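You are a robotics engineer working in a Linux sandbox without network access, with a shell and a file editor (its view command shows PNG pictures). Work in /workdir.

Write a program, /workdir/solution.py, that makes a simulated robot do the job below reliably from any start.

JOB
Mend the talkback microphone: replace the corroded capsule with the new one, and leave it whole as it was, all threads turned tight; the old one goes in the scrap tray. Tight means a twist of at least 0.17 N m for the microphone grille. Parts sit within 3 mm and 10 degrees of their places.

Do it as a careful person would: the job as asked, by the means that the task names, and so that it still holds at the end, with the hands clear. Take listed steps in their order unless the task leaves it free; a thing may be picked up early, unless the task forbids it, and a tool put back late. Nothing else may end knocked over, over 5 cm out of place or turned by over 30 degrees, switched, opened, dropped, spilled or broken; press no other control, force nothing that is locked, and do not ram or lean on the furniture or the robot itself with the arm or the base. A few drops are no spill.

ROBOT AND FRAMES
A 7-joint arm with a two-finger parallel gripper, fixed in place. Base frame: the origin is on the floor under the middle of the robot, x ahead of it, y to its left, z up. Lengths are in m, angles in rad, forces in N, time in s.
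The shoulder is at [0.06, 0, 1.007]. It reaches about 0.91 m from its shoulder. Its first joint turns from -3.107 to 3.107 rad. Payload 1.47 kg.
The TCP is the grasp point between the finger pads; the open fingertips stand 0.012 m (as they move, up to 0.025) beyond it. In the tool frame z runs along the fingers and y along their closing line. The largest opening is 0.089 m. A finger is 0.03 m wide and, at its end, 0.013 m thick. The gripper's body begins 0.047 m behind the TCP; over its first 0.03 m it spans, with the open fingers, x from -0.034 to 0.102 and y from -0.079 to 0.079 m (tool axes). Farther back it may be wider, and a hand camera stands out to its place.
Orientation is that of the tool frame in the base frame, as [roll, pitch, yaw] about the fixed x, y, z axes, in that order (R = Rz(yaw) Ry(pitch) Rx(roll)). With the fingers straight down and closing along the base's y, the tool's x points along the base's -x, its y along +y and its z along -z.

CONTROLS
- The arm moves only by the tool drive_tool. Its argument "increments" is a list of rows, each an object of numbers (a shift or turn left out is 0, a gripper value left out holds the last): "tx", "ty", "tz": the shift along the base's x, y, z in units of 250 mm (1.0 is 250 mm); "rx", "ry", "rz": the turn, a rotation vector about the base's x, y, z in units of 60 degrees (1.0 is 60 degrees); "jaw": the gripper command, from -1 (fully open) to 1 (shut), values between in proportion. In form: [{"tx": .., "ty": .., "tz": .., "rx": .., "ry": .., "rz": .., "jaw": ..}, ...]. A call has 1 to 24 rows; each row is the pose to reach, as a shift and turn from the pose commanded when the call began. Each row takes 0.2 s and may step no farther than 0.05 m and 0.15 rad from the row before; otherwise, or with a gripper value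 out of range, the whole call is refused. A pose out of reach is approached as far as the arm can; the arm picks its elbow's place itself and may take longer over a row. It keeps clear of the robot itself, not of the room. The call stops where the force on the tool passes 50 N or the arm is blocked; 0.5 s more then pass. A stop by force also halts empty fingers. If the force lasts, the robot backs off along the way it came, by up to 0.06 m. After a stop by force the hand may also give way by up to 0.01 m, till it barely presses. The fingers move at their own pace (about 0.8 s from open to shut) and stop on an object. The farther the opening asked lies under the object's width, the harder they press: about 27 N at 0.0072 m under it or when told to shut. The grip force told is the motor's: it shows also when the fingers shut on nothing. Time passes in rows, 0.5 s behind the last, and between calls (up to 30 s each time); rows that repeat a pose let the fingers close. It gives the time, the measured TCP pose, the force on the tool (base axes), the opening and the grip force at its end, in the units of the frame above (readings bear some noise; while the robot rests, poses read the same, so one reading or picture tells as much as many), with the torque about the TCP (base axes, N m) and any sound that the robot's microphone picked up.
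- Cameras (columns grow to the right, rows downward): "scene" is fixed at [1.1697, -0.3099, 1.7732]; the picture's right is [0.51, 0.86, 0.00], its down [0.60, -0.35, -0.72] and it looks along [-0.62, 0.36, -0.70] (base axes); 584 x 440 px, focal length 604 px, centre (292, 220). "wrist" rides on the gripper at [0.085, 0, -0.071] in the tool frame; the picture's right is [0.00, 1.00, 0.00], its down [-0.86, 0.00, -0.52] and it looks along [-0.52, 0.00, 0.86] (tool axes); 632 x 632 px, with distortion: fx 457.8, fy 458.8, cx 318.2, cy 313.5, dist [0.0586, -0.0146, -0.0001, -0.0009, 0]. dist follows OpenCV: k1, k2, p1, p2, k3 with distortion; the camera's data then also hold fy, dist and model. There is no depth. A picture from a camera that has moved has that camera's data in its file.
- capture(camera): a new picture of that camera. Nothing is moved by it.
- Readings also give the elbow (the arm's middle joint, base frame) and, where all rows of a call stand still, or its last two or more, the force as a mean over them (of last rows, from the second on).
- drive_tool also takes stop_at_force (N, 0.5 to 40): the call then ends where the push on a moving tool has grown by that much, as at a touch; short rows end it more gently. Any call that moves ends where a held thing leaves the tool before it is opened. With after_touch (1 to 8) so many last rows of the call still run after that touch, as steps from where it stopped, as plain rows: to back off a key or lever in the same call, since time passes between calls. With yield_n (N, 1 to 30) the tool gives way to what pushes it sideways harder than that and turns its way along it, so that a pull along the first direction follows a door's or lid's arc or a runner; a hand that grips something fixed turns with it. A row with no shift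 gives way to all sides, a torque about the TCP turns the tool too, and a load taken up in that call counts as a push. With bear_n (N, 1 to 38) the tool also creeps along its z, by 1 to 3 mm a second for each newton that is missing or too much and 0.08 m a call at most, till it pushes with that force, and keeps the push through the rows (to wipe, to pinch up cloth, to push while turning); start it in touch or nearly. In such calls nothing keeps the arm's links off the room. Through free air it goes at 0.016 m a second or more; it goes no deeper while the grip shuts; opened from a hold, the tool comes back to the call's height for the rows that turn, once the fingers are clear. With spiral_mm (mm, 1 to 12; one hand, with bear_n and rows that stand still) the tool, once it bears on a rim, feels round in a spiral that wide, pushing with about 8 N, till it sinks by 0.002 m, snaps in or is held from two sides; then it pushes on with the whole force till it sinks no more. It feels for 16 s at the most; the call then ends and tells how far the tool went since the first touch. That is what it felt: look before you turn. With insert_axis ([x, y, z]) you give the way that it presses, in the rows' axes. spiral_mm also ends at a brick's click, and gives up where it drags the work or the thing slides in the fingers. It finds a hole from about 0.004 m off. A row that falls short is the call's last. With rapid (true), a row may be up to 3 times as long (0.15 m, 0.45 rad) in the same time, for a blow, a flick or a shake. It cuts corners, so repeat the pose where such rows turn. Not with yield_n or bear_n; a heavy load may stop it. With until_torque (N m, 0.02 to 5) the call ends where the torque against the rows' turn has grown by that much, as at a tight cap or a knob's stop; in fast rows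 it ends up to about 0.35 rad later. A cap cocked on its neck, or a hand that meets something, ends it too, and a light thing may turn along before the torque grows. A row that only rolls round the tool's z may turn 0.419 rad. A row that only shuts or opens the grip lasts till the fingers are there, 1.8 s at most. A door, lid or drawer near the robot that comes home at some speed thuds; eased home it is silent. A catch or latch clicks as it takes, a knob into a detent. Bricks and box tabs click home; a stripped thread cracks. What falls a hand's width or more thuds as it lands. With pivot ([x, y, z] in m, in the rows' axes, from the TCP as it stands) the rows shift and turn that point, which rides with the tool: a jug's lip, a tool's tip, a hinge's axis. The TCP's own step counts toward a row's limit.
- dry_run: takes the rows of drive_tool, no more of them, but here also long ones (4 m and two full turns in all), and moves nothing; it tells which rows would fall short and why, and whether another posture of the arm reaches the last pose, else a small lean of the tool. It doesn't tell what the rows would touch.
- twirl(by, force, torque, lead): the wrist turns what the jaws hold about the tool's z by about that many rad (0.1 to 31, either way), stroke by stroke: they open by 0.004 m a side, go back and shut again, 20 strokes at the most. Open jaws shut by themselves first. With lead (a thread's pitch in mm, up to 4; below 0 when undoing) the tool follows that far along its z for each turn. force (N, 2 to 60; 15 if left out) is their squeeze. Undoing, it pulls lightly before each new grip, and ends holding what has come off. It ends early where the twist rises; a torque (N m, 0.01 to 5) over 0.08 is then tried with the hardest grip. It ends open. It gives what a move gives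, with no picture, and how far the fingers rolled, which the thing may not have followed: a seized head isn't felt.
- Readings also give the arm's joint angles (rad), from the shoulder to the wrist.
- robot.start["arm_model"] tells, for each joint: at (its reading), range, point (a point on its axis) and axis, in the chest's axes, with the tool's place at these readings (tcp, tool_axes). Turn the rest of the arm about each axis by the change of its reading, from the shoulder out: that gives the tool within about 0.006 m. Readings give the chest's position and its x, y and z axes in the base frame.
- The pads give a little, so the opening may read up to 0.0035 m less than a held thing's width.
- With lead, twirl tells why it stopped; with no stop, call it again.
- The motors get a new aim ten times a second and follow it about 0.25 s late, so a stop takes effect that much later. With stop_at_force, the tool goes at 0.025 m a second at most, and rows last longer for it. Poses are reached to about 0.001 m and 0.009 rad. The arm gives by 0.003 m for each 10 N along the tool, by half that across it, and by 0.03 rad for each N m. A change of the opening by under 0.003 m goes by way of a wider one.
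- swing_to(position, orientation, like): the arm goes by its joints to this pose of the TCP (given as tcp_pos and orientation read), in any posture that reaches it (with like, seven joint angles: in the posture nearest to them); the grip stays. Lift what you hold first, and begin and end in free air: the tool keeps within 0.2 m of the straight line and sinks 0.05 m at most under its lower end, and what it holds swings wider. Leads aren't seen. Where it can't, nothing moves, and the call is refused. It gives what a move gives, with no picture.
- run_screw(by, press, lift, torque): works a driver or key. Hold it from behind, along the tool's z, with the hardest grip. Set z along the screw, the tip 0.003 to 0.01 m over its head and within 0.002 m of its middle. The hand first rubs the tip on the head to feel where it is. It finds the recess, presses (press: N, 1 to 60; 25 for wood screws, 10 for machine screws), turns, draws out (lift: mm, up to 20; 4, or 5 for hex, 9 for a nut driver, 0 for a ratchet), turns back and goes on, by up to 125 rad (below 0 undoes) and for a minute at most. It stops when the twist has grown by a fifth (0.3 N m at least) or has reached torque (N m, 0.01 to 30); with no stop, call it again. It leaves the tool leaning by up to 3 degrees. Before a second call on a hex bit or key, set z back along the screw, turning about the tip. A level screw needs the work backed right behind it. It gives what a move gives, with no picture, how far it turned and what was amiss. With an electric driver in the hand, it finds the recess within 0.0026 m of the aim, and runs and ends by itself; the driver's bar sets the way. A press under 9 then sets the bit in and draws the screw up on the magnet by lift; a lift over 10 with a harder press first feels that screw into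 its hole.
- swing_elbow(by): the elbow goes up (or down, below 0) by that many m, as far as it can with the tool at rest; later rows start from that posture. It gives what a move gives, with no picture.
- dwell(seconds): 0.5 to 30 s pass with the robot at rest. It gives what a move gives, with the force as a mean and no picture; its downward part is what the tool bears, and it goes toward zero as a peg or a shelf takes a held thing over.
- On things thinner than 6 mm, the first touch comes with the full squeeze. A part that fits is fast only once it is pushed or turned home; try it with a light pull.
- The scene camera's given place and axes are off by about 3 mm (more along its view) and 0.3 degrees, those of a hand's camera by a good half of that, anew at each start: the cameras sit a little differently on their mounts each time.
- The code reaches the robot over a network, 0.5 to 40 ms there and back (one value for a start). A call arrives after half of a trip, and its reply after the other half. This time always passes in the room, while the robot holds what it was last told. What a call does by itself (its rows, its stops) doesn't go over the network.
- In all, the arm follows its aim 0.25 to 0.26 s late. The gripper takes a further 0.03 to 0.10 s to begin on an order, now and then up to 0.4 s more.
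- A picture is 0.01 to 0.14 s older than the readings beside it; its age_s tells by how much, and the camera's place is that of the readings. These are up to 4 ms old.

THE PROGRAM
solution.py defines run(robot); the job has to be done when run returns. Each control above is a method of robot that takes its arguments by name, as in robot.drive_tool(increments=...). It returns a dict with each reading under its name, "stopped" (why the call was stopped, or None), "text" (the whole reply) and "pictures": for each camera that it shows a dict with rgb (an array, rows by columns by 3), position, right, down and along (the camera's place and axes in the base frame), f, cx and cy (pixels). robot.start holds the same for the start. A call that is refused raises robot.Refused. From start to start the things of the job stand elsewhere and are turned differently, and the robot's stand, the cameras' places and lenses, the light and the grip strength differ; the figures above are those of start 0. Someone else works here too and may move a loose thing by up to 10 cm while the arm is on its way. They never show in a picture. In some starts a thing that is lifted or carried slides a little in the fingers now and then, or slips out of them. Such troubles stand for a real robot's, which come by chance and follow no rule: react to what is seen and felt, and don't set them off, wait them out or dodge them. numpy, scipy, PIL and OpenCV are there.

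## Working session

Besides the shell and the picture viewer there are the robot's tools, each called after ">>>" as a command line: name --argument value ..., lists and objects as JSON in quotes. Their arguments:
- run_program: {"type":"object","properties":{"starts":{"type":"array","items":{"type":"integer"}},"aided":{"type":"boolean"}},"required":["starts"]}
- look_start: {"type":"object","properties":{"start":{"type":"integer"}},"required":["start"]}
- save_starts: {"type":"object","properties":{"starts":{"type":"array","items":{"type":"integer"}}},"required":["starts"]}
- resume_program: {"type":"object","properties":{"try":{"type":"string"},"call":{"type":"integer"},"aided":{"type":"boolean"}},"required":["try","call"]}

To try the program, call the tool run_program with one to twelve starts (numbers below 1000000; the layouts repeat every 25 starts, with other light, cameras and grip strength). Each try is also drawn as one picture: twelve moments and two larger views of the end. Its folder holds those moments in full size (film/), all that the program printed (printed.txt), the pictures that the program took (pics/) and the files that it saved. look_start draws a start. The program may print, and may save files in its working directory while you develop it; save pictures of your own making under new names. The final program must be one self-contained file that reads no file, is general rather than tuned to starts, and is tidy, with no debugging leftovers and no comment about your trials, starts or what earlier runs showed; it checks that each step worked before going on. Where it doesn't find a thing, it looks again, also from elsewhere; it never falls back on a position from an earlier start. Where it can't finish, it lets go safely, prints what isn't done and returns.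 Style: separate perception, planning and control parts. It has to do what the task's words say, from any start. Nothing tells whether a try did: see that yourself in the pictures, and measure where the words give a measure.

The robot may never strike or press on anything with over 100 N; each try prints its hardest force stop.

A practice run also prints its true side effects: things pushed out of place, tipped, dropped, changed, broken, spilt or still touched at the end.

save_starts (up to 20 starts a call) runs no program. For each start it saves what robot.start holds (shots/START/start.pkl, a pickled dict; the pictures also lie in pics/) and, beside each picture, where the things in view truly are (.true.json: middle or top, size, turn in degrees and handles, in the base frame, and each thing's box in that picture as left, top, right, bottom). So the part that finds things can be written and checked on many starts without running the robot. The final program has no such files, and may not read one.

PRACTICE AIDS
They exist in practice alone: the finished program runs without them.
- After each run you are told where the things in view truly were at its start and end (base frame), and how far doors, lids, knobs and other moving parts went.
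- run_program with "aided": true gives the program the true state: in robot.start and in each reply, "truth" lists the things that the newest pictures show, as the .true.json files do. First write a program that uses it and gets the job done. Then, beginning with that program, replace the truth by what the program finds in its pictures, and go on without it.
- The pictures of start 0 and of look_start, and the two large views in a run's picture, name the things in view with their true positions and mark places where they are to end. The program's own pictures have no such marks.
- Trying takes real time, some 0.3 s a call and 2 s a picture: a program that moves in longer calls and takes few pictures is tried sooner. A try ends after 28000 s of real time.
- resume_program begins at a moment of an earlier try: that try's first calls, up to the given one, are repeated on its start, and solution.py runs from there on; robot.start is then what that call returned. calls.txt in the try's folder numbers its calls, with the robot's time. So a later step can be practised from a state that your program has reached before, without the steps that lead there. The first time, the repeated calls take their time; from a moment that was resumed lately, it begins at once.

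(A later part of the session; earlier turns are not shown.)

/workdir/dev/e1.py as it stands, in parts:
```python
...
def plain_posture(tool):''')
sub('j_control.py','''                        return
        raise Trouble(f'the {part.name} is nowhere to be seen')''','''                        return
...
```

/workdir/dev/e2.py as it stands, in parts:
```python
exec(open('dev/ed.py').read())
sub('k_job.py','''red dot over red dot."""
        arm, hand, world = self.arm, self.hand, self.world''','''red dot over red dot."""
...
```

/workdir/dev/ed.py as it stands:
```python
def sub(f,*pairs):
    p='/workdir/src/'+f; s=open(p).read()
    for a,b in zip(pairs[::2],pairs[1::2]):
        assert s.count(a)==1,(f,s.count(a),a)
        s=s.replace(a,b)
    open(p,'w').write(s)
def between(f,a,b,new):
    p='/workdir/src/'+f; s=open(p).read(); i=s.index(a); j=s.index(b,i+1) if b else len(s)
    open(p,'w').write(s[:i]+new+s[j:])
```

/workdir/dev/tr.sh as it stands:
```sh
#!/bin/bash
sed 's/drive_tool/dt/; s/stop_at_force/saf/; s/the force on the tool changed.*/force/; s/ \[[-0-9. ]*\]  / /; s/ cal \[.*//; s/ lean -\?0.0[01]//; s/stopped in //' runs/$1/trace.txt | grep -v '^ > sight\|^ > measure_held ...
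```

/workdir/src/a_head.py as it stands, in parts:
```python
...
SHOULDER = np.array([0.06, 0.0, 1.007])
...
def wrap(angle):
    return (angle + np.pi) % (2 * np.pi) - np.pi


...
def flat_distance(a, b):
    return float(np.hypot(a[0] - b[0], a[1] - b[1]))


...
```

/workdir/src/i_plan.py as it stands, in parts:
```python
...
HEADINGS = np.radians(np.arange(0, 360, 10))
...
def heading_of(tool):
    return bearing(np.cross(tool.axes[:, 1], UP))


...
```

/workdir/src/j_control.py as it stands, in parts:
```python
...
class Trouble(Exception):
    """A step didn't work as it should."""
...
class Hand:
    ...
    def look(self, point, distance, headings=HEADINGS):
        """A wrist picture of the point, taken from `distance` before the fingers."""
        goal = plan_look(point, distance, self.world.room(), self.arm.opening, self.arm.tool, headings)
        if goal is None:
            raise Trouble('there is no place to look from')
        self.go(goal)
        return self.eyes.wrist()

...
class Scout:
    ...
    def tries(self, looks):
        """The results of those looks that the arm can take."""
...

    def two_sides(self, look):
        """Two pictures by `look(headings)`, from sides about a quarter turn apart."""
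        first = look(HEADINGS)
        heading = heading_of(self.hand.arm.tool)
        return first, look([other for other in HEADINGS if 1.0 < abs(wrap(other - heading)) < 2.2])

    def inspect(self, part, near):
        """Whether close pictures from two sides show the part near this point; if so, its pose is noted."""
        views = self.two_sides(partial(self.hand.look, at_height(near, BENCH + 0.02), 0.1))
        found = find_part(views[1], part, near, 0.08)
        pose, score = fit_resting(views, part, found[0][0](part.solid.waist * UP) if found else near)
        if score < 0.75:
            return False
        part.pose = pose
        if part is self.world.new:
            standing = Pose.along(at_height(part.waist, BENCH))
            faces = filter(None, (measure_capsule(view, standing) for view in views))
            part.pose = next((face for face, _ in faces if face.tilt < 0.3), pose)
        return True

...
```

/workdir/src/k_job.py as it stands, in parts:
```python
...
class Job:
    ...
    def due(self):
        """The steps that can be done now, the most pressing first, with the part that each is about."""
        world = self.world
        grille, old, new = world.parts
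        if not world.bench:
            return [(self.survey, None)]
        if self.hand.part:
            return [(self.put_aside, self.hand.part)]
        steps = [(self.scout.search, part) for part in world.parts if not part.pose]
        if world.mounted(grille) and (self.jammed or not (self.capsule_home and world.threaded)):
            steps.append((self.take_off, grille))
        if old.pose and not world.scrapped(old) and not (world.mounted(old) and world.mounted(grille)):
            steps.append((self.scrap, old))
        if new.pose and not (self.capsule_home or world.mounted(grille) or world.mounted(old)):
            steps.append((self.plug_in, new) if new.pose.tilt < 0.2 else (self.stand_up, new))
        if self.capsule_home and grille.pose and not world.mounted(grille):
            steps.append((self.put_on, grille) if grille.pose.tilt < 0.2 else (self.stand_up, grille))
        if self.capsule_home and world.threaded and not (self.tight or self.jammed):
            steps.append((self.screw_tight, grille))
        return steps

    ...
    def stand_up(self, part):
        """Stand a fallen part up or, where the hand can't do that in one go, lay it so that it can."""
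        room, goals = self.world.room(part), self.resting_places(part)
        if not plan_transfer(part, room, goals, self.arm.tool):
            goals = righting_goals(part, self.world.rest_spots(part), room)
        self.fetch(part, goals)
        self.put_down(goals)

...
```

```bash
cd /workdir; cat src/i_plan.py
```

```text
# --------------------------------------------------------------------------
# Planning
# --------------------------------------------------------------------------

ROLL_MARGIN = 0.5
APPROACH = 0.045
FAR = 0.026
OVERVIEW_HEIGHT = BENCH + 0.34
HEADINGS = np.radians(np.arange(0, 360, 10))
SWINGS = turn(HEADINGS[:, None] * UP)


def hand_pose(point, heading, lean=0.0):
    """Fingers down, the camera looking along `heading`; a lean tips the fingers that way."""
    return Pose(np.array(point, float), turn(heading * UP) @ turn([0, -lean, 0]) @ np.diag([-1.0, 1.0, -1.0]))


def heading_of(tool):
    return bearing(np.cross(tool.axes[:, 1], UP))


def lean_of(tool):
    return float(np.arctan2(tool.axis @ level(heading_of(tool)), -tool.axis[2]))


def outward(point):
    return bearing(point - SHOULDER)


def roll_of(tool):
    """The heading as seen from the arm, 0 to 2 pi; the last joint's stop lies at both ends."""
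    return (heading_of(tool) - outward(tool([0, 0, -WRIST_LENGTH]))) % (2 * np.pi)


def reach_left(tool):
    wrist = tool([0, 0, -WRIST_LENGTH]) - SHOULDER
    along = wrist @ tool.axis
    across = np.linalg.norm(wrist - along * tool.axis)
    return ARM_LENGTH - np.hypot(along, across - WRIST_OFFSET)


def hand_boxes(opening):
    """Boxes (lowest and highest corner, in the tool's frame) that hold the hand; the fingers come first."""
    half = opening / 2
    tip = 0.025 - 0.013 * (opening / FULL_OPENING) ** 2
    return np.array([[[-0.015, half, -0.02], [0.015, half + 0.014, tip]],
                     [[-0.015, -half - 0.014, -0.02], [0.015, -half, tip]],
                     [[-0.018, half, -0.047], [0.018, half + 0.035, -0.015]],
                     [[-0.018, -half - 0.035, -0.047], [0.018, -half, -0.015]],
                     [[-0.034, -0.079, -0.077], [0.102, 0.079, -0.047]],
                     [[-0.045, -0.06, -0.13], [0.115, 0.06, -0.077]],
                     [[-0.06, -0.06, -0.30], [0.06, 0.06, -0.13]]])


def corners_of(boxes):
    return boxes[:, np.indices((2, 2, 2)).reshape(3, -1).T, np.arange(3)]


def finger_mask(view, tool, opening):
    """The pixels that the fingers cover."""
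    mask = np.zeros(view.shade.shape, np.uint8)
    for corners in corners_of(hand_boxes(opening)[:4]):
        cv2.fillConvexPoly(mask, cv2.convexHull(view.project(tool(corners)).astype(np.int32)), 1)
    return cv2.dilate(mask, np.ones((15, 15))) > 0


def lattice(low, high, step=0.01):
    sides = [np.linspace(a, b, int(np.ceil((b - a) / step)) + 1) for a, b in zip(low, high)]
    return np.stack(np.meshgrid(*sides), -1).reshape(-1, 3)


def microphone_shape(foot):
    """Points on the bare microphone."""
    rings = [(BASE_TOP, radius) for radius in (0.035, 0.05, BASE_RADIUS)]
    rings += [(z, 0.02) for z in np.arange(BASE_TOP, GRILLE_FOOT, 0.01)]
    rings += [(SOCKET_TOP, radius) for radius in (0.006, NECK_RADIUS)]
    return np.concatenate([at_height(foot, z) + radius * level(np.arange(24) * np.pi / 12) for z, radius in rings])


def block_shape(block):
    return np.concatenate([at_height(block, BLOCK_TOP) + radius * level(HEADINGS) for radius in (0.012, 0.022, 0.032)])


def card_shape(card):
    """Points on the card and in the wedge of its struts."""
    points = lattice([0, -0.075, 0], [0.11, 0.075, 0.09])
    return card(points[np.abs(points[:, 2] - 0.09 * (1 - np.abs(points[:, 0] / 0.055 - 1))) < 0.008])


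def overhang_shape(card):
    """Points that wall off the air over the rear of the bench, where a lamp hangs."""
    return card(lattice([0.16, -0.2, 0.28], [0.22, 0.5, 0.5], 0.03))


def tray_shape(tray):
    half = np.array([*TRAY_SIZE, 0]) / 2
    points = lattice(-half, half, 0.007)
    return tray(points[(np.abs(points[:, :2]) > half[:2] - 0.001).any(1)] + (TRAY_RIM - BENCH) * UP)


class Room:
    """What the hand has to keep off: the bench, and things given as points on their surfaces."""

    def __init__(self, shapes, barred):
        self.points = np.concatenate([np.empty((0, 3)), *shapes])
        self.barred = barred

    def clearance(self, tool, opening, cargo=None):
        """The least gap, up to FAR, round the hand and, if given, round the points that it carries."""
        boxes = hand_boxes(opening)
        if cargo is not None:
            boxes = np.concatenate([boxes, [[cargo.min(0), cargo.max(0)]]])
        local = tool.inverse()(self.points)
        local = local[((local > boxes[:, 0].min(0) - FAR) & (local < boxes[:, 1].max(0) + FAR)).all(1), None]
        gaps = np.maximum(np.maximum(boxes[:, 0] - local, local - boxes[:, 1]), 0)
        return np.sqrt((gaps ** 2).sum(2).min(initial=FAR ** 2))

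    def cost(self, tool, opening):
        """How awkward it is to have the hand here; infinite where it can't be."""
        reach, roll = reach_left(tool), roll_of(tool)
        if reach < 0.004 or not ROLL_MARGIN - 0.01 < roll < 2 * np.pi - ROLL_MARGIN + 0.01:
            return np.inf
        if any(flat_distance(tool.origin, other.origin) < 0.02 and abs(tool.origin[2] - other.origin[2]) < 0.06
               and np.abs(tool.axes - other.axes).max() < 0.3 for other in self.barred):
            return np.inf
        heights = tool(corners_of(hand_boxes(opening)))[..., 2].min(1) - BENCH
        gap = min(self.clearance(tool, opening), heights[4:].min())
        if gap < 0.004 or heights.min() < 0.002:
            return np.inf
        return 100 * max(0.02 - gap, 0) + 40 * max(0.03 - reach, 0) + abs(lean_of(tool))


class World:
    """What is known of the bench and of the things on it."""

    def __init__(self):
        self.foot = self.socket = self.tray = self.card = self.block = self.bench = None
        self.grille = Part('grille', GRILLE, grille_edges, mesh_map, GRILLE_FOOT)
        self.old = Part('corroded capsule', CAPSULE, old_capsule_edges, brown_map, CAPSULE_FOOT)
        self.new = Part('new capsule', CAPSULE, new_capsule_edges, blue_map, CAPSULE_FOOT)
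        self.parts = (self.grille, self.old, self.new)
        self.barred = []

    def room(self, without=None):
        things = ((microphone_shape, self.foot), (tray_shape, self.tray), (block_shape, self.block),
                  (card_shape, self.card), (overhang_shape, self.card))
        shapes = [shape(place) for shape, place in things if place is not None]
        shapes += [part.pose(part.solid.skin()) for part in self.parts if part.pose and part is not without]
        return Room(shapes, self.barred)

    def mounted(self, part):
        """Whether the part sits on top of the microphone, fast or not."""
        return bool(part.pose) and flat_distance(part.waist, self.foot) < 0.02 and part.waist[2] > SOCKET_TOP

    @property
    def threaded(self):
        """Whether the grille's collar is down on its thread."""
        return self.mounted(self.grille) and self.grille.pose.origin[2] < THREAD_START + 0.0025

    def scrapped(self, part):
        if not (part.pose and self.tray):
            return False
        x, y, z = np.abs(self.tray.inverse()(part.waist))
        return x < TRAY_SIZE[0] / 2 - 0.004 and y < TRAY_SIZE[1] / 2 - 0.004 and z < 0.045

    def move_microphone(self, foot):
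        shift = at_height(foot, BENCH) - self.foot
        for part in filter(self.mounted, self.parts):
            part.pose = part.pose.shifted(shift)
        self.socket = self.socket and self.socket.shifted(shift)
        self.foot = self.foot + shift

    def rest_spots(self, without):
        things = [part.pose.origin for part in self.parts if part.pose and part is not without]
        things += [] if self.block is None else [self.block]
        things += [] if self.tray is None else [self.tray.origin]
        return rest_spots(self.bench, things, self.foot)


def turning_cost(start, goal):
    return 0.05 * abs(roll_of(goal) - roll_of(start))


def cheapest(options, room, opening, start, least=np.inf):
    """The best of these (extra cost, tool pose) and its whole cost; no pose if none is cheaper than `least`."""
    best = None
    for cost, tool in options:
        if cost < least:
            cost += turning_cost(start, tool)
        if cost < least:
            cost += room.cost(tool, opening)
            if cost < least:
                best, least = tool, cost
    return least, best


def grasp_of(solid, pose, heading, lean, room):
    """(cost, tool pose) for taking a part by its waist, the fingers just clear of what it rests on."""
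    tool = hand_pose(pose(solid.waist * UP), heading, lean)
    tool = tool.shifted(-0.010 * tool.axis)
    fingers = tool(corners_of(hand_boxes(solid.width)[:2]))
    tool = tool.shifted(max(pose(solid.skin())[:, 2].min() + 0.004 - fingers[..., 2].min(), 0) * UP)
    return (room.cost(tool, solid.opening) if reach_left(tool.shifted(APPROACH * UP)) > 0.004 else np.inf), tool


def grasps(part, room):
    """(cost, tool pose) of the ways to take a part, the cheapest first.

    The fingers close square to its axis; a lying part that is hemmed in may also be taken skew.
    """
    tilt, skews = part.pose.tilt, [0]
    if tilt < 0.2:
        headings, leans = HEADINGS, (0, -0.2, -0.4, -0.6)
    elif tilt > np.pi - 0.2:
        headings, leans = HEADINGS, (0, 0.3, -0.4, -0.7, -0.9)
    else:
        headings, leans = bearing(part.pose.axis) + np.array([0, np.pi]), np.arange(-11, 6) / 10
        skews = [0, 0.35, -0.35, 0.7, -0.7]
    options = []
    for heading, skew, lean in itertools.product(headings, skews, leans):
        cost, tool = grasp_of(part.solid, part.pose, heading + skew, lean, room)
        options.append((cost + 30 * abs(skew), tool))
    return sorted((option for option in options if option[0] < np.inf), key=lambda option: option[0])


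def placements(solid, held, spot, tilt):
    """Tool poses that rest a held part on the spot with its axis at this tilt."""
    slant = np.arctan2(-held.axis[0], -held.axis[2])
    for lean in {round(wrap(slant - tilt), 4), round(wrap(slant + tilt), 4)}:
        if abs(lean) < 1.15 and (tilt > 0 or abs(held.axis[1]) < 0.25):
            tool = (solid.resting(hand_pose(spot, 0, lean) * held, spot) * held.inverse()).shifted(-spot)
            yield from (Pose(spot, swing) * tool for swing in SWINGS)


def resting_goals(solid, spots, tilt):
    """Goals (see plan_transfer) that rest a part on one of these (cost, spot) at this tilt."""
    return lambda held: ((cost, tool) for cost, spot in spots for tool in placements(solid, held, spot, tilt))


def righting_goals(part, spots, room):
    """Goals that lay a fallen part where, and the way round in which, the hand can next stand it up."""
    solid = part.solid

    def righting_cost(spot, heading):
        pose = solid.lying(spot, heading)
        ways = ((heading + np.pi, 0.5), (heading, -1.1))
        return min(grasp_of(solid, pose, *way, room)[0] for way in ways)

    table = np.array([[cost + righting_cost(spot, heading) for heading in HEADINGS] for cost, spot in spots])
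    table = ndimage.maximum_filter1d(np.minimum(table, 20), 3, mode='wrap')
    tilt = solid.lying_tilt + (0.45 if part.pose.tilt > 2.4 else 0)

    def goals(held):
        for costs, (_, spot) in zip(table, spots):
            for tool in placements(solid, held, spot, tilt):
                yield costs[round(bearing(tool.axes @ held.axis) / HEADINGS[1]) % len(HEADINGS)], tool

    return goals


def plan_transfer(part, room, goals, start):
    """The cheapest grasp, and the tool pose in which the part is then at one of its goals; or None.

    `goals(held)` yields (extra cost, tool pose) for a part that sits as `held` in the tool's frame.
    """
    best, least = None, np.inf
    for cost, grasp in grasps(part, room):
        if cost >= least:
            break
        cost += turning_cost(start, grasp)
        more, goal = cheapest(goals(grasp.inverse() * part.pose), room, part.solid.opening, grasp, least - cost)
        if goal:
            best, least = (grasp, goal), cost + more
    return best


def plan_look(point, distance, room, opening, start, headings):
    """A tool pose whose camera sees the point from `distance` before the fingers, or None."""
    options = []
    for short, lean, heading in itertools.product((0, 0.04), (0, -0.2, 0.2, -0.4, 0.4, -0.6), headings):
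        tool = hand_pose(point - short * level(heading), heading, lean)
        options.append((10 * short, tool.shifted(-distance * tool.axis)))
    return cheapest(options, room, opening, start)[1]


def plan_hover(over, room, opening, cargo):
    """A pose near `over` from which the camera sees past the held part to where it is to go."""
    ahead = over.shifted(0.033 * level(heading_of(over)))
    for lean in (0, 0.15, -0.15, 0.3, -0.3):
        tool = ahead.turned(-lean * ahead.axes[:, 1], over.origin)
        if reach_left(tool) > 0.004 and room.clearance(tool, opening, cargo) > 0.004:
            return tool
    return over


def within_reach(point):
    return 0.3 < flat_distance(point, SHOULDER) < 0.78


def plan_overview(point):
    """A high pose, short of the point, from which the camera sees the bench round it."""
    away = outward(point)
    radius = np.clip(flat_distance(point, SHOULDER) - 0.1, 0.33, 0.52)
    return hand_pose(at_height(SHOULDER, OVERVIEW_HEIGHT) + radius * level(away), away - ROLL_MARGIN - 0.1)


def next_round(centre, point):
    """Where to search when nothing showed round the point: a fifth of a circle on."""
    return centre + 0.2 * level(bearing(point - centre) + 2 * np.pi / 5)


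def plain_posture(tool):
    """Joint angles near those that reach this pose with the elbow up and the shoulder untwisted."""
    return [float(outward(tool.origin)), 0.1, 0.0, 1.6, 0.0, 1.5, float(np.pi - roll_of(tool))]


def rest_spots(bench, things, microphone, count=12):
    """Bare places on the bench for a loose part: near the microphone, far from edges and other things."""
    cells = (slice(None, None, 3),) * 2
    points, room, inland = bench.plan.points[cells], bench.room[cells], bench.inland[cells]
    way = np.linalg.norm(points - microphone, axis=2)
    crowd = np.min([np.linalg.norm((points - thing)[..., :2], axis=2) for thing in things] + [way], 0)
    stretch = np.linalg.norm((points - SHOULDER)[..., :2], axis=2)
    cost = (way + np.interp(room, [0.018, 0.028, 0.045], [0.6, 0.05, 0]) + np.interp(inland, [0, 0.13], [0.52, 0])
            + np.interp(crowd, [0.06, 0.075, 0.105], [0.6, 0.09, 0]) + np.interp(stretch, [0.66, 0.71], [0, 0.12]))
    cost[(room < 0.018) | (inland < 0.028) | (crowd < 0.06) | (way < 0.095)] = np.inf
    cost[(stretch > 0.71) | (stretch < 0.33)] = np.inf
    spots = []
    while len(spots) < count and cost.min() < np.inf:
        best = np.unravel_index(cost.argmin(), cost.shape)
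        spots.append((10 * cost[best], points[best]))
        cost[np.linalg.norm(points - points[best], axis=2) < 0.03] = np.inf
    return [(cost - spots[0][0], spot) for cost, spot in spots]


def glide(start, goal, spin, step):
    """Poses from start to goal, a row apart, on an arc round the shoulder; the heading changes by `spin`."""
    rest = Rotation.from_matrix((turn(spin * UP) @ start.axes).T @ goal.axes).as_rotvec()
    sweep = wrap(outward(goal.origin) - outward(start.origin))
    radii = [flat_distance(pose.origin, SHOULDER) for pose in (start, goal)]
    length = np.linalg.norm([sweep * max(radii), radii[1] - radii[0], goal.origin[2] - start.origin[2]])
    count = max(1, int(np.ceil(max(length / step, np.hypot(abs(spin) + abs(rest[2]), np.hypot(*rest[:2])) / 0.12))))
    poses = []
    for t in np.arange(1, count + 1) / count:
        place = SHOULDER + (radii[0] + t * (radii[1] - radii[0])) * level(outward(start.origin) + t * sweep)
        poses.append(Pose(at_height(place, start.origin[2] + t * (goal.origin[2] - start.origin[2])),
                          turn(t * spin * UP) @ start.axes @ turn(t * rest)))
    return poses


def plan_spin(start, roll, goal):
    """The change of heading from start (at this roll) to goal that keeps the last joint off its stop."""
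    wrists = [outward(pose([0, 0, -WRIST_LENGTH])) for pose in (start, goal)]
    return roll_of(goal) - roll + wrap(wrists[1] - wrists[0])


def plan_routes(start, goal, spin, room, opening, cargo, step):
    """Ways to the goal, the best first: (poses up and across, poses down).

    Each goes no higher than it takes to clear things; the later ones draw the arm in for the crossing.
    """
    hull = corners_of(hand_boxes(opening)).reshape(-1, 3)
    if cargo is not None:
        hull = np.concatenate([hull, cargo])
    ends = min(room.clearance(pose, opening, cargo) for pose in (start, goal))
    near = flat_distance(start.origin, goal.origin) < 0.02 and abs(spin) < 0.2
    margin = 0.012 if cargo is None else SLIDE + 0.003
    makeshifts = []
    for inward in (0, 0.04, 0.08, 0.14):
        for rise in np.arange(0, 0.2, 0.01):
            height = max(start.origin[2], goal.origin[2]) + rise
            first, second = (Pose(at_height(pose.origin - inward * level(outward(pose.origin)), height), pose.axes)
                             for pose in (start, goal))
            up, across = glide(start, first, 0, step), glide(first, second, spin, step)
            down = glide(second, goal, 0, 0.005)
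            gap = min(room.clearance(pose, opening, cargo) for pose in across)
            low = min(pose(hull)[:, 2].min() for pose in across) - BENCH
            squeeze = min(room.clearance(pose, opening, cargo) for pose in glide(start, first, 0, 0.01) + down[::2])
            reach = min(map(reach_left, up + across + down[::3]))
            shortfalls = [min(margin, ends if near else 1) - gap, 0 if near else 0.035 - low,
                          min(0.004, ends) - squeeze, min(0.003, reach_left(start)) - reach]
            fault = np.maximum(shortfalls, 0).sum()
            if fault < 1e-4:
                yield up + across, down
                break
            makeshifts.append((fault, (up + across, down)))
    yield from (route for fault, route in sorted(makeshifts, key=lambda item: item[0])[:2] if fault < 0.008)
```

```bash
cd /workdir; cat src/a_head.py; cat dev/x_far.py; cat build.py; cat dev/ed.py; cat dev/t_puton.py
```

```text
"""Replace the capsule of the talkback microphone.

The file has four parts: perception (pictures to poses), planning (poses to
hand placements and routes), control (moves, grips and their checks) and the
job, which strings them together.  Lengths are in metres, angles in radians.
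"""
import itertools
from collections import Counter
from dataclasses import dataclass
from functools import cached_property, partial

import cv2
import numpy as np
from scipy import ndimage
from scipy.optimize import least_squares
from scipy.spatial.transform import Rotation

UP = np.array([0.0, 0.0, 1.0])

# The bench and the parts.  Heights on a part count from its own foot.
BENCH = 0.760
BASE_RADIUS = 0.062
BASE_TOP = BENCH + 0.011
SOCKET_TOP = BENCH + 0.105
NECK_RADIUS = 0.015
SOCKET_HOLES = np.array([[0.0045, 0, 0], [-0.002, 0.0045, 0], [-0.002, -0.0045, 0]])
SOCKET_HOLE_RADIUS = 0.0021
SOCKET_DOT = np.array([0.01255, 0, 0])
DOT_RADIUS = 0.0017
CAPSULE_LENGTH = 0.041
CAPSULE_DOTS = [(0.0134, 0.0107), (0.0337, 0.0136)]
GRILLE_FOOT = BENCH + 0.094
GRILLE_TOP = GRILLE_FOOT + 0.0605
THREAD_START = GRILLE_FOOT + 0.003
THREAD_ANGLE = 18.75
PIN_LENGTH = 0.008
PIN_RING = 0.005
CAPSULE_FOOT = SOCKET_TOP - PIN_LENGTH
FACE_RADIUS = 0.0121
FACE_RING = 0.00724
FACE_HOLE_RADIUS = 0.002
BLOCK_FOOT = BENCH + 0.006
BLOCK_TOP = BENCH + 0.014
TRAY_SIZE = (0.090, 0.100)
TRAY_RIM = BENCH + 0.026
TRAY_FLOOR = BENCH + 0.004
CARD_CORNERS = np.array([[0, -0.075, 0.003], [0, 0.075, 0.003], [0.054, 0.075, 0.087], [0.054, -0.075, 0.087]])

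# The robot.
SHOULDER = np.array([0.06, 0.0, 1.007])
ARM_LENGTH = 0.649
WRIST_LENGTH = 0.247
WRIST_OFFSET = 0.076
FULL_OPENING = 0.089
SLIDE = 0.022  # how far a held part may slide in the fingers


def unit(v):
    v = np.asarray(v, float)
    return v / np.maximum(np.linalg.norm(v, axis=-1, keepdims=True), 1e-12)


def wrap(angle):
    return (angle + np.pi) % (2 * np.pi) - np.pi


def level(angle):
    """Horizontal unit vector(s) at this bearing."""
    angle = np.asarray(angle, float)
    return np.stack([np.cos(angle), np.sin(angle), np.zeros_like(angle)], -1)


def bearing(v):
    return np.arctan2(v[1], v[0])


def at_height(point, z):
    return np.array([point[0], point[1], z])


def flat_distance(a, b):
    return float(np.hypot(a[0] - b[0], a[1] - b[1]))


def angle_between(a, b):
    return float(np.arccos(np.clip(unit(a) @ unit(b), -1, 1)))


def turn(vector):
    return Rotation.from_rotvec(vector).as_matrix()


@dataclass
class Pose:
    """A frame: its origin, and its axes as the columns of a matrix."""
    origin: np.ndarray
    axes: np.ndarray

    @staticmethod
    def along(origin, axis=UP, mark=0.0):
        """A frame whose z is `axis`; standing upright, its x has the bearing `mark`."""
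        swing = np.cross(UP, axis)
        swing = unit(swing) if np.linalg.norm(swing) > 1e-9 else level(0.0)
        return Pose(np.array(origin, float), turn(swing * angle_between(UP, axis)) @ turn(mark * UP))

    @property
    def axis(self):
        return self.axes[:, 2]

    @property
    def tilt(self):
        return angle_between(self.axis, UP)

    def __call__(self, local):
        return self.origin + np.asarray(local) @ self.axes.T

    def __mul__(self, other):
        return Pose(self(other.origin), self.axes @ other.axes)

    def inverse(self):
        return Pose(-self.origin @ self.axes, self.axes.T)

    def shifted(self, shift):
        return Pose(self.origin + shift, self.axes)

    def turned(self, vector, pivot):
        matrix = turn(vector)
        return Pose(pivot + matrix @ (self.origin - pivot), matrix @ self.axes)


@dataclass
class Solid:
    """A turned part, as convex pieces that are lists of (height, radius)."""
    pieces: list
    waist: float
    width: float
    lying_tilt: float

    def rings(self, piece, count):
        spokes = level(np.arange(count) * 2 * np.pi / count)
        return np.concatenate([z * UP + radius * spokes for z, radius in piece])

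    def skin(self, count=24):
        return np.concatenate([self.rings(piece, count) for piece in self.pieces + [[(0.0, PIN_RING)]]])

    def resting(self, pose, spot):
        """The part, turned as in `pose`, with its waist over the spot and its lowest point on it."""
        waist = pose(self.waist * UP)
        return pose.shifted(spot - at_height(waist, pose(self.skin())[:, 2].min()))

    def lying(self, spot, heading):
        """The part on its side on the spot, its top toward `heading`."""
        axis = np.cos(self.lying_tilt) * UP + np.sin(self.lying_tilt) * level(heading)
        return self.resting(Pose.along(spot, axis), spot)

    @property
    def opening(self):
        """How far the fingers open to go round it."""
        return self.width + 0.022


GRILLE = Solid([[(0.0003, 0.0191), (0.011, 0.0195)],
                [(0.011, 0.0197), (0.0155, 0.0225), (0.021, 0.0245), (0.0285, 0.0256), (0.0352, 0.0256)]
                + [(0.0354 + 0.0251 * np.sin(a), 0.0251 * np.cos(a)) for a in np.radians([15, 30, 45, 60, 75, 89])]],
               waist=0.032, width=0.0512, lying_tilt=np.radians(90))
GRILLE_RIM = (0.0352, 0.025)
CAPSULE = Solid([[(0.008, 0.0105), (0.0245, 0.0105)],
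                 [(0.0245, 0.0135), (0.0395, 0.0135), (0.041, 0.0125)]],
                waist=0.032, width=0.027, lying_tilt=np.radians(80))

_to = Job.take_off
def _far(s, grille):
    _to(s, grille)
    if _S.get('far'): return
    _S['far'] = 1
    old, b = grille.pose, s.world.bench
    for k in (0, 0.5, -0.5, 1, -1):
        p = at_height(old.origin, BENCH) + .1 * level(outward(old.origin) + k * np.pi / 4)
        x, y = ((p - b.plan.corner)[:2] / .003).astype(int)
        if b.room[y, x] > .025: break
    print('MOVED to r %.3f' % flat_distance(p, SHOULDER))
    goals = resting_goals(GRILLE, [(0, p)], 0)
    s.fetch(grille, goals); s.put_down(goals)
    grille.pose, grille.last_seen = old, old.origin
_far.__name__ = 'take_off'
Job.take_off = _far
import glob,sys
s=''.join(open(f).read() for f in sorted(glob.glob('/workdir/src/*.py')))
if len(sys.argv)>1:
    h=open('/workdir/dev/hook.py').read()
    if len(sys.argv)>2: h=h.replace('#EXTRA',open(sys.argv[2]).read())
    s+=h
compile(s,'solution.py','exec'); open('/workdir/solution.py','w').write(s); print(len(s.split('\n')),'lines')
def sub(f,*pairs):
    p='/workdir/src/'+f; s=open(p).read()
    for a,b in zip(pairs[::2],pairs[1::2]):
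        assert s.count(a)==1,(f,s.count(a),a)
        s=s.replace(a,b)
    open(p,'w').write(s)
def between(f,a,b,new):
    p='/workdir/src/'+f; s=open(p).read(); i=s.index(a); j=s.index(b,i+1) if b else len(s)
    open(p,'w').write(s[:i]+new+s[j:])
import glob,re,sys
rows=[]
for f in sorted(sum((glob.glob(f'runs/{p}*/trace.txt') for p in sys.argv[1:]),[])):
    for sec in open(f).read().split('== ')[1:]:
        if not sec.startswith('put_on'): continue
        m=re.findall(r'< measure_held held \[(.*?)\] \[(.*?)\] at .*? tilt ([\d.]+) err \[(.*?)\] tilt\* (\S+)',sec)
        if not m: continue
        lean=float(re.findall(r'lean (\S+)',sec.split('wrench')[0])[-1])
        e=[float(x) for x in m[0][3].split()]
        pre=re.findall(r'< confirm at .*? tilt ([\d.]+)',sec)
        rows.append((round(lean,1),f.split('/')[1],len(m),'pre',pre[0],'tilt',m[0][2],m[0][4],'err',e,'FAIL' if ' ! ' in sec else ''))
for r in sorted(rows): print(*r)
```

```bash
cd /workdir; python3 dev/t_puton.py 048; grep -H 'Trouble\|MOVED\|Done\|Not done' runs/048_*/printed.txt | cut -c1-170
```

```text
-0.6 048_start16 3 pre 1.7 tilt 1.1 3 err [0.1, 0.2, -0.7] FAIL
-0.6 048_start17 1 pre 0.5 tilt 1.7 1 err [-0.4, -0.0, -0.7] 
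-0.6 048_start2 3 pre 1.4 tilt 2.0 3 err [-0.6, -1.0, -1.3] FAIL
-0.4 048_start18 1 pre 1.4 tilt 0.5 2 err [-0.0, 0.3, -0.1] 
-0.4 048_start7 3 pre 1.3 tilt 1.4 1 err [-2.1, 0.1, -2.6] FAIL
-0.2 048_start1 1 pre 0.7 tilt 0.3 1 err [0.2, 0.2, -0.3] 
-0.0 048_start16 1 pre 0.2 tilt 0.5 0 err [-0.3, -0.7, -0.1] 
0.0 048_start2 1 pre 0.5 tilt 0.6 1 err [0.0, 0.2, -0.4] 
0.0 048_start7 1 pre 0.5 tilt 0.3 1 err [-0.8, -0.9, -0.2] 
runs/048_start1/printed.txt:MOVED to r 0.799
runs/048_start1/printed.txt:Trouble: the grille is not where it was
runs/048_start1/printed.txt:Done; the grille is tight at 0.27 N m.
runs/048_start16/printed.txt:MOVED to r 0.800
runs/048_start16/printed.txt:Trouble: the grille is not where it was
runs/048_start16/printed.txt:Trouble: the grille does not go down to its thread
runs/048_start16/printed.txt:Done; the grille is tight at 0.27 N m.
runs/048_start17/printed.txt:MOVED to r 0.807
runs/048_start17/printed.txt:Trouble: the grille is not where it was
runs/048_start17/printed.txt:Trouble: the grille is nowhere to be seen
runs/048_start17/printed.txt:Trouble: the grille is nowhere to be seen
runs/048_start17/printed.txt:Trouble: the grille is nowhere to be seen
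runs/048_start17/printed.txt:Done; the grille is tight at 0.26 N m.
runs/048_start18/printed.txt:MOVED to r 0.783
runs/048_start18/printed.txt:Trouble: the grille is not where it was
runs/048_start18/printed.txt:Done; the grille is tight at 0.26 N m.
runs/048_start2/printed.txt:MOVED to r 0.801
runs/048_start2/printed.txt:Trouble: the grille is not where it was
runs/048_start2/printed.txt:Trouble: the grille does not go down to its thread
runs/048_start2/printed.txt:Done; the grille is tight at 0.28 N m.
runs/048_start7/printed.txt:MOVED to r 0.787
runs/048_start7/printed.txt:Trouble: the grille is not where it was
runs/048_start7/printed.txt:Trouble: the grille does not go down to its thread
runs/048_start7/printed.txt:Done; the grille is tight at 0.26 N m.
```

```bash
cd /workdir; cat > dev/e5.py <<'EOF'
exec(open('dev/ed.py').read())
between('j_control.py', '    def two_sides(self, look):', '    def inspect(', '''    def two_sides(self, look):
        """Two pictures by `look(headings)`, from sides a quarter turn apart, or less where the arm is stretched."""
        first = look(HEADINGS)
        apart = np.abs(wrap(HEADINGS - heading_of(self.hand.arm.tool)))
        others = [partial(look, HEADINGS[(least < apart) & (apart < 2.2)]) for least in (1.0, 0.4)]
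        if second := next(self.tries(others), None):
            return first, second
        raise Trouble('there is no second place to look from')

''')
sub('k_job.py', '''            steps.append((self.put_on, grille) if grille.pose.tilt < 0.2 else (self.stand_up, grille))
''', '''            if grille.pose.tilt >= 0.2 or flat_distance(grille.waist, SHOULDER) > EASY_REACH + 0.03:
                steps.append((self.stand_up, grille))
            if grille.pose.tilt < 0.2:
                steps.append((self.put_on, grille))
''',
'''        """Stand a fallen part up or, where the hand can't do that in one go, lay it so that it can."""''',
'''        """Stand a part up within easy reach or, where the hand can't do that in one go, lay it so that it can."""''')
sub('a_head.py', "FULL_OPENING = 0.089\n", "EASY_REACH = 0.71  # how far from the shoulder the fingers can stand upright on the bench\nFULL_OPENING = 0.089\n")
sub('i_plan.py', "np.interp(stretch, [0.66, 0.71], [0, 0.12]))", "np.interp(stretch, [0.66, EASY_REACH], [0, 0.12]))",
    "cost[(stretch > 0.71) | (stretch < 0.33)]", "cost[(stretch > EASY_REACH) | (stretch < 0.33)]")
EOF
python3 dev/e5.py; grep -n '__len__\|__bool__\|^class View' src/b_view.py; python3 build.py dev dev/x_far.py; python3 dev/lint.py | head -5; awk 'length>120' src/*.py
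```

```text
7:class View:
2274 lines
unused []
local _foot ['r']
long [(1223, 121), (2208, 168), (2217, 208), (2223, 435), (2244, 290), (2246, 157), (2273, 194)]
trail [] blank3 []
gap 2202 def _log(*a): print(*a, file=_LOG) | _NAME = {'grille': '
            + np.interp(crowd, [0.06, 0.075, 0.105], [0.6, 0.09, 0]) + np.interp(stretch, [0.66, EASY_REACH], [0, 0.12]))
```

```bash
cd /workdir; cat > dev/e5.py <<'EOF'
exec(open('dev/ed.py').read())
sub('i_plan.py', """            + np.interp(crowd, [0.06, 0.075, 0.105], [0.6, 0.09, 0]) + np.interp(stretch, [0.66, EASY_REACH], [0, 0.12]))""",
"""            + np.interp(crowd, [0.06, 0.075, 0.105], [0.6, 0.09, 0])
            + np.interp(EASY_REACH - stretch, [0, 0.05], [0.12, 0]))""")
EOF
python3 dev/e5.py; python3 build.py; python3 dev/lint.py | head -5; python3 build.py dev dev/x_far.py
```

```text
2196 lines
unused []
long []
trail [] blank3 []
[(20, '# The bench and the parts.  Heights on a part count from its own foot.'), (49, '# The robot.'), (54, 'EASY_REACH = 0.71  # how far from the shoulder the fingers can stand upright on the bench'), (56, 'SLIDE = 0.022  # how far a held part may slide in the fingers'), (174, '# Perception'), (900, '# Planning'), (1289, '# Control'), (1857, '# The job'), (1944, '# Taking and putting down.'), (1997, '# The steps of the repair.')]
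2275 lines
```

>>> run_program --starts '[16,2,7,17]' --aided true

```text
start 16: the program ran to its end; ended at 516 s after 355 calls; force stops 0; side effects: none; picture: runs/049_start16/film.png
truly, at the start (base frame, m): talkback microphone middle [0.644, 0.171, 0.812], turned -79.0 degrees; new capsule middle [0.637, 0.311, 0.786], turned -81.0 degrees; microphone grille middle [0.644, 0.171, 0.884], turned -79.0 degrees; talk scrap top [0.653, 0.015, 0.764], turned -71.0 degrees
truly, at the end (base frame, m): talkback microphone middle [0.644, 0.172, 0.812], turned -79.0 degrees; microphone grille middle [0.644, 0.172, 0.884], turned -78.0 degrees; corroded capsule middle [0.656, 0.015, 0.784], turned -102.0 degrees; talk scrap top [0.654, 0.015, 0.764], turned -71.0 degrees; white capsule block middle [0.637, 0.311, 0.767], turned -101.0 degrees; scrap tray middle [0.654, 0.015, 0.773], turned -71.0 degrees; duster middle [0.962, 0.042, 0.76]
truly, parts that move: tester key slides from 0 (shut) to 2 (open) mm: -0 at the start, -0 to -0 on the way, -0 at the end; spring contact slides from 0 (shut) to 3 (open) mm: -0 at the start, -0 to -0 on the way, -0 at the end; charger switch turns from -12 (shut) to 12 (open) degrees: -12 at the start, -12 to -12 on the way, -12 at the end
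MOVED to r 0.800
Trouble: the grille is not where it was
Done; the grille is tight at 0.29 N m.
surve take_ scrap plug_ put_o searc stand put_o screw T 0.29 turned 19.0 sim 516 cpu 15 pics 29

start 2: the program ran to its end; ended at 520 s after 359 calls; force stops 0; side effects: none; picture: runs/049_start2/film.png
truly, at the start (base frame, m): talkback microphone middle [0.317, 0.573, 0.812], turned -42.0 degrees; new capsule middle [0.182, 0.634, 0.786], turned -38.0 degrees; microphone grille middle [0.317, 0.573, 0.884], turned -42.0 degrees; talk scrap top [0.382, 0.442, 0.764], turned -56.0 degrees
truly, at the end (base frame, m): talkback microphone middle [0.317, 0.574, 0.812], turned -43.0 degrees; microphone grille middle [0.317, 0.574, 0.884], turned 30.0 degrees; corroded capsule middle [0.385, 0.444, 0.784], turned -118.0 degrees; talk scrap top [0.382, 0.443, 0.764], turned -56.0 degrees; scrap tray middle [0.382, 0.443, 0.773], turned -56.0 degrees; white capsule block middle [0.182, 0.634, 0.767], turned -58.0 degrees; tester key middle [0.476, 0.78, 0.782], slid to -0.0 (shut 0.0, open 0.002); battery tester middle [0.467, 0.806, 0.775], turned 45.0 degrees; duster middle [0.58, 0.639, 0.76]; charger switch middle [0.319, 0.923, 0.789], turned to -12.0 degrees (shut -12.0, open 12.0)
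truly, parts that move: tester key slides from 0 (shut) to 2 (open) mm: -0 at the start, -0 to -0 on the way, -0 at the end; charger switch turns from -12 (shut) to 12 (open) degrees: -12 at the start, -12 to -12 on the way, -12 at the end; spring contact slides from 0 (shut) to 3 (open) mm: -0 at the start, -0 to -0 on the way, -0 at the end
MOVED to r 0.804
Trouble: the grille is not where it was
Done; the grille is tight at 0.28 N m.
surve take_ scrap plug_ put_o searc stand put_o screw T 0.28 turned 19.0 sim 520 cpu 16 pics 29

start 7: the program ran to its end; ended at 542 s after 341 calls; force stops 0; side effects: none; picture: runs/049_start7/film.png
truly, at the start (base frame, m): talkback microphone middle [0.626, 0.175, 0.812], turned -103.0 degrees; new capsule middle [0.625, 0.313, 0.786], turned -59.0 degrees; microphone grille middle [0.626, 0.175, 0.884], turned -103.0 degrees; talk scrap top [0.556, 0.0, 0.764], turned -98.0 degrees; scrap tray middle [0.556, 0.0, 0.773], turned -98.0 degrees
truly, at the end (base frame, m): talkback microphone middle [0.626, 0.175, 0.812], turned -103.0 degrees; microphone grille middle [0.626, 0.175, 0.884], turned -80.0 degrees; corroded capsule middle [0.559, 0.001, 0.784], turned 166.0 degrees; talk scrap top [0.557, 0.0, 0.764], turned -98.0 degrees; white capsule block middle [0.625, 0.313, 0.767], turned -79.0 degrees; scrap tray middle [0.557, 0.0, 0.773], turned -98.0 degrees; tester key middle [0.888, 0.215, 0.782], slid to -0.0 (shut 0.0, open 0.002); duster middle [0.862, 0.042, 0.76]; battery tester middle [0.9, 0.24, 0.775], turned 0.0 degrees
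truly, parts that move: tester key slides from 0 (shut) to 2 (open) mm: -0 at the start, -0 to -0 on the way, -0 at the end; spring contact slides from 0 (shut) to 3 (open) mm: -0 at the start, -0 to -0 on the way, -0 at the end; charger switch turns from -12 (shut) to 12 (open) degrees: -12 at the start, -12 to -12 on the way, -12 at the end
MOVED to r 0.787
Trouble: the grille is not where it was
Done; the grille is tight at 0.26 N m.
surve take_ scrap plug_ put_o searc stand put_o screw T 0.26 turned 18.7 sim 542 cpu 19 pics 30

start 17: the program ran to its end; ended at 371 s after 247 calls; force stops 0; side effects: none; picture: runs/049_start17/film.png
truly, at the start (base frame, m): talkback microphone middle [0.626, 0.269, 0.812], turned -80.0 degrees; new capsule middle [0.577, 0.397, 0.786], turned -64.0 degrees; microphone grille middle [0.626, 0.269, 0.884], turned -80.0 degrees; talk scrap top [0.575, 0.109, 0.764], turned -82.0 degrees; scrap tray middle [0.575, 0.109, 0.773], turned -82.0 degrees; white capsule block middle [0.577, 0.397, 0.767], turned -84.0 degrees
truly, at the end (base frame, m): talkback microphone middle [0.627, 0.269, 0.812], turned -80.0 degrees; microphone grille middle [0.627, 0.269, 0.884], turned -81.0 degrees; corroded capsule middle [0.577, 0.112, 0.784], turned -150.0 degrees; talk scrap top [0.575, 0.109, 0.764], turned -82.0 degrees; white capsule block middle [0.577, 0.397, 0.767], turned -84.0 degrees; scrap tray middle [0.575, 0.109, 0.773], turned -82.0 degrees; tester key middle [0.888, 0.315, 0.782], slid to -0.0 (shut 0.0, open 0.002); duster middle [0.862, 0.142, 0.76]; battery tester middle [0.9, 0.34, 0.775], turned 0.0 degrees; charger switch middle [0.878, 0.528, 0.789], turned to -12.0 degrees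 (shut -12.0, open 12.0)
truly, parts that move: spring contact slides from 0 (shut) to 3 (open) mm: -0 at the start, -0 to -0 on the way, -0 at the end; tester key slides from 0 (shut) to 2 (open) mm: -0 at the start, -0 to -0 on the way, -0 at the end; charger switch turns from -12 (shut) to 12 (open) degrees: -12 at the start, -12 to -12 on the way, -12 at the end
MOVED to r 0.638
Trouble: there is no way to take the grille
Done; the grille is tight at 0.28 N m.
surve take_ scrap plug_ put_o screw T 0.28 turned 18.7 sim 371 cpu 9 pics 21
```

```bash
cd /workdir; grep -n 'def fit_again' -A16 src/*.py; grep -n 'mark' src/*.py | grep -v 'd_marks' | head -30; for r in 048 049; do W=150 dev/tr.sh ${r}_start17 | sed -n '/== take_off/,/== scrap/p' | head -30; echo; done
```

```text
src/e_solids.py:196:def fit_again(view, part):
src/e_solids.py-197-    """The part close to its last pose; None where it has gone, or lies another way."""
src/e_solids.py-198-    shifts = grid(0.012, 0.0015)
src/e_solids.py-199-    swivel = 0.1 if part.pose.tilt > 0.2 else 0
src/e_solids.py-200-    pose, score = best_fit([view], part, [part.pose], shifts, [0.003, 0.003, 0.0005, 0.005, 0.005, swivel])
src/e_solids.py-201-    spot = at_height(part.waist, part.pose(part.solid.skin())[:, 2].min())
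src/e_solids.py-202-    others = [other for other in attitudes(part.solid, spot) if angle_between(other.axis, pose.axis) > 0.8]
src/e_solids.py-203-    rival = best_fit([view], part, others, shifts, [0.003, 0.003, 0.0005, 0.005, 0.005, 0.1])[1]
src/e_solids.py-204-    return pose if score > max(SURE, rival - 0.1) else None
src/e_solids.py-205-
src/e_solids.py-206-
src/e_solids.py-207-def measure_held(view, part, tool, held):
src/e_solids.py-208-    """How a part that last sat as `held` in the tool's frame sits now; None where that doesn't show."""
src/e_solids.py-209-    pose = tool * held
src/e_solids.py-210-    waist = pose(part.solid.waist * UP)
src/e_solids.py-211-    freedom = [0.002, 0.0005, 0.002, 0.01, 0.03, 0.01]
src/e_solids.py-212-    best, score = best_fit([view], part, [pose], np.zeros((1, 3)), freedom, tool.axes, material=False)
src/a_head.py:101:    def along(origin, axis=UP, mark=0.0):
src/a_head.py:102:        """A frame whose z is `axis`; standing upright, its x has the bearing `mark`."""
src/a_head.py:105:        return Pose(np.array(origin, float), turn(swing * angle_between(UP, axis)) @ turn(mark * UP))
src/e_solids.py:81:    `mark` is how far it was turned about the vertical when the hand last let it go.
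src/e_solids.py:90:    mark: float = 0.0
src/f_survey.py:16:            mark = np.radians(angle + (0 if sides[0] < sides[1] else 90))
src/f_survey.py:17:            found.append((Pose.along(at_height(plan.point(*middle), BENCH), UP, mark),
src/f_survey.py:63:    for mark in bearing(near - view.origin) + np.radians(np.arange(-70, 71, 10)):
src/f_survey.py:64:        pixels = view.project(places[:, None] + probes @ turn(mark * UP).T)
src/f_survey.py:66:        options.append((score.max(), Pose.along(places[score.argmax()], UP, mark)))
src/g_calib.py:3:    """Learns how the wrist camera really sits from landmarks of known height, seen from several sides."""
src/g_calib.py:11:        """Take in sightings (view, measured point) of one landmark; returns its place."""
src/g_calib.py:19:        return at_height(self._landmark(number, fit), height)
src/g_calib.py:21:    def _landmark(self, number, unknowns):
src/g_calib.py:29:            landmark = at_height(self._landmark(number, unknowns), height)
src/g_calib.py:30:            miss = origin + (error[:3] + turn(error[3:]) @ local) @ axes - landmark
src/j_control.py:291:        part.pose, part.last_seen, part.mark = pose, pose.origin, bearing(pose.axes[:, 0])
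src/k_job.py:287:        grille.pose = Pose.along(grille.pose.origin, grille.pose.axis, grille.mark)
== take_off grille
   31 dt 2  [626.7 269.5 950.3] roll 0.95 F [0.2, 0.0, 0.1] Tz -0.03 w 0.089   
   32 dt 1 {'saf': 8} [626.5 268.3 949.3] roll 0.95 F [0.3, 1.0, 0.3] Tz 0.0 w 0.089   
   pic 6
 < sight_microphone [626.6 268.8] err [ 0.6 -0.2]
   34 dt 1  [626.5 268.3 949.3] roll 0.96 F [0.1, -0.7, -0.2] Tz -0.01 w 0.0648   
   35 dt 5  [627.  268.6 949.5] roll 0.54 F [0.1, 0.5, 0.5] Tz -0.02 w 0.0648 
   36 dt 2 {'saf': 8} [626.9 268.4 940.5] roll 0.56 F [-0.4, -0.1, -0.5] Tz 0.0 w 0.0648   
   38 dt 9 {'saf': 6} [626.6 269.3 896.1] roll 0.56 F [0.8, 0.1, -0.3] Tz -0.01 w 0.0648 
   40 dt 1  [626.4 269.1 895.9] roll 0.56 F [1.2, 0.0, 0.4] Tz 0.0 w 0.0482   
   41 dt 3 {'bear_n': 6} [626.5 269.1 895.8] roll 0.56 F [-3.4, -2.4, 6.9] Tz -0.07 w 0.0482   
   45 dt 13 {'until_torque': 0.6, 'bear_n': 6} [626.3 269.2 896.7] roll 5.73 F [-2.8, -0.9, 5.4] Tz -0.01 w 0.0482 
   46 dt 1  [626.3 269.2 896.6] roll 5.73 F [0.2, -0.1, -0.1] Tz 0.02 w 0.0655   
   49 dt 13  [626.7 269.2 891.7] roll 0.55 F [-0.2, 0.2, 0.3] Tz 0.03 w 0.0655 
   50 dt 1  [626.3 267.5 896.7] roll 0.55 F [0.9, 0.4, -0.5] Tz -0.04 w 0.0655   
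   51 dt 1  [626.  269.9 896.7] roll 0.55 F [0.1, -0.4, 0.5] Tz 0.01 w 0.0655   
   52 dt 1  [627.  268.1 896.1] roll 0.56 F [0.2, -0.3, -0.9] Tz -0.02 w 0.0655   
   52 dt 1  [626.1 268.8 896. ] roll 0.55 F [0.1, -0.6, 0.4] Tz 0.0 w 0.0655   
   54 dt 1  [626.3 268.9 895.7] roll 0.55 F [0.2, -0.3, 0.3] Tz -0.04 w 0.0491   
   55 dt 3 {'bear_n': 6} [626.3 268.9 895.6] roll 0.55 F [-4.0, -0.6, 7.2] Tz -0.05 w 0.0491   
   59 dt 13 {'until_torque': 0.2, 'bear_n': 6} [626.3 268.8 896.4] roll 5.73 F [-2.0, -1.8, 5.9] Tz -0.02 w 0.0488 
   60 dt 1  [626.3 268.8 896.4] roll 5.73 F [-0.4, 0.6, -0.2] Tz 0.01 w 0.0646   
   63 dt 13  [625.7 269.3 892.5] roll 0.55 F [-0.2, 0.1, -0.1] Tz -0.01 w 0.0646 
   64 dt 1  [627.2 269.  896. ] roll 0.55 F [-0.4, -0.5, 0.6] Tz 0.03 w 0.0646   
   65 dt 1  [627.1 269.1 896. ] roll 0.55 F [-0.6, 0.2, 0.7] Tz 0.01 w 0.0646   
   66 dt 1  [625.6 268.4 894.8] roll 0.55 F [-0.4, 0.0, 0.3] Tz 0.01 w 0.0646   
   66 dt 1  [626.  268.2 896.2] roll 0.55 F [1.2, 0.6, -0.1] Tz 0.03 w 0.0646   
   67 dt 1  [626.7 268.4 896.5] roll 0.55 F [0.4, -0.4, -0.8] Tz -0.01 w 0.0646   
   69 dt 1  [626.2 268.8 896.7] roll 0.55 F [0.3, 0.5, 0.7] Tz -0.03 w 0.0493   
   70 dt 3 {'bear_n': 6} [626.2 268.8 896.7] roll 0.55 F [-2.8, -0.9, 5.7] Tz -0.01 w 0.0493   

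== take_off grille
   29 dt 2  [626.1 268.8 950.2] roll 0.95 F [-0.6, 0.2, -0.4] Tz -0.04 w 0.089   
   30 dt 1 {'saf': 8} [626.1 268.8 948.8] roll 0.95 F [1.0, -0.1, 0.0] Tz -0.01 w 0.089   
   pic 6
 < sight_microphone [626.5 268.9] err [ 0.5 -0.1]
   33 dt 1  [626.2 268.9 949.1] roll 0.96 F [0.1, 0.0, 0.3] Tz -0.03 w 0.0647   
   34 dt 5  [626.7 269.  947.6] roll 0.55 F [0.2, -0.1, 0.1] Tz 0.01 w 0.0647 
   35 dt 2 {'saf': 8} [627.  269.  941.8] roll 0.55 F [0.0, 0.5, -0.8] Tz 0.0 w 0.0647   
   38 dt 10 {'saf': 6} [626.1 269.2 895.7] roll 0.55 F [-0.2, 1.1, -0.1] Tz -0.01 w 0.0647 
   40 dt 1  [626.4 269.  896. ] roll 0.55 F [0.1, -0.2, 0.3] Tz 0.0 w 0.0486   
   41 dt 3 {'bear_n': 6} [626.5 269.  895.9] roll 0.55 F [-3.9, -1.2, 6.7] Tz -0.03 w 0.0486   
   44 dt 13 {'until_torque': 0.6, 'bear_n': 6} [626.3 268.9 897. ] roll 5.72 F [-3.7, -1.7, 7.2] Tz -0.01 w 0.0486 
   46 dt 1  [626.3 268.9 897. ] roll 5.72 F [0.3, 0.4, -0.5] Tz 0.06 w 0.0653   
   49 dt 13  [626.5 268.8 891.9] roll 0.56 F [-1.3, 0.1, 0.0] Tz -0.01 w 0.0653 
   50 dt 1  [626.2 268.5 896.1] roll 0.55 F [-0.2, 0.0, 0.4] Tz 0.03 w 0.0653   
   52 dt 1  [626.2 268.6 896.3] roll 0.55 F [-0.3, 0.0, -0.3] Tz -0.04 w 0.0493   
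   53 dt 3 {'bear_n': 6} [626.2 268.6 896.2] roll 0.55 F [-3.4, -1.0, 7.4] Tz -0.02 w 0.0493   
   56 dt 13 {'until_torque': 0.2, 'bear_n': 6} [625.9 269.3 896.6] roll 5.73 F [-3.9, -2.4, 6.5] Tz -0.04 w 0.0488 
   58 dt 1  [625.9 269.3 896.6] roll 5.73 F [0.0, 0.1, 0.1] Tz 0.0 w 0.0649   
   61 dt 13  [626.2 268.6 892.9] roll 0.55 F [0.6, -0.7, 0.4] Tz 0.02 w 0.0649 
   62 dt 1  [626.1 268.8 895.5] roll 0.55 F [0.5, 0.7, -0.6] Tz 0.03 w 0.0649   
   63 dt 1  [626.2 268.9 895.8] roll 0.55 F [-1.3, 0.0, -0.1] Tz -0.01 w 0.0493   
   64 dt 3 {'bear_n': 6} [626.2 268.9 895.8] roll 0.55 F [-2.5, -1.8, 7.8] Tz -0.04 w 0.0493   
   68 dt 13 {'until_torque': 0.2, 'bear_n': 6} [625.9 269.1 896.3] roll 5.73 F [-3.2, -3.1, 6.7] Tz -0.02 w 0.0493 
   69 dt 1  [625.9 269.2 896.3] roll 5.73 F [0.6, -0.3, 0.4] Tz -0.02 w 0.0651   
   72 dt 13  [625.2 269.  890.9] roll 0.55 F [0.7, 0.1, 0.2] Tz -0.02 w 0.0651 
   73 dt 1  [627.4 269.4 896.6] roll 0.55 F [-0.2, 0.5, 0.4] Tz 0.01 w 0.0651   
   74 dt 1  [626.2 268.9 896.9] roll 0.55 F [-0.1, 0.3, 0.1] Tz 0.01 w 0.0651   
   75 dt 1  [626.1 268.7 895.9] roll 0.55 F [-0.4, -0.1, 0.4] Tz 0.0 w 0.0495   
   76 dt 3 {'bear_n': 6} [626.1 268.7 895.9] roll 0.55 F [-3.7, -0.8, 7.2] Tz -0.01 w 0.0495   
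```

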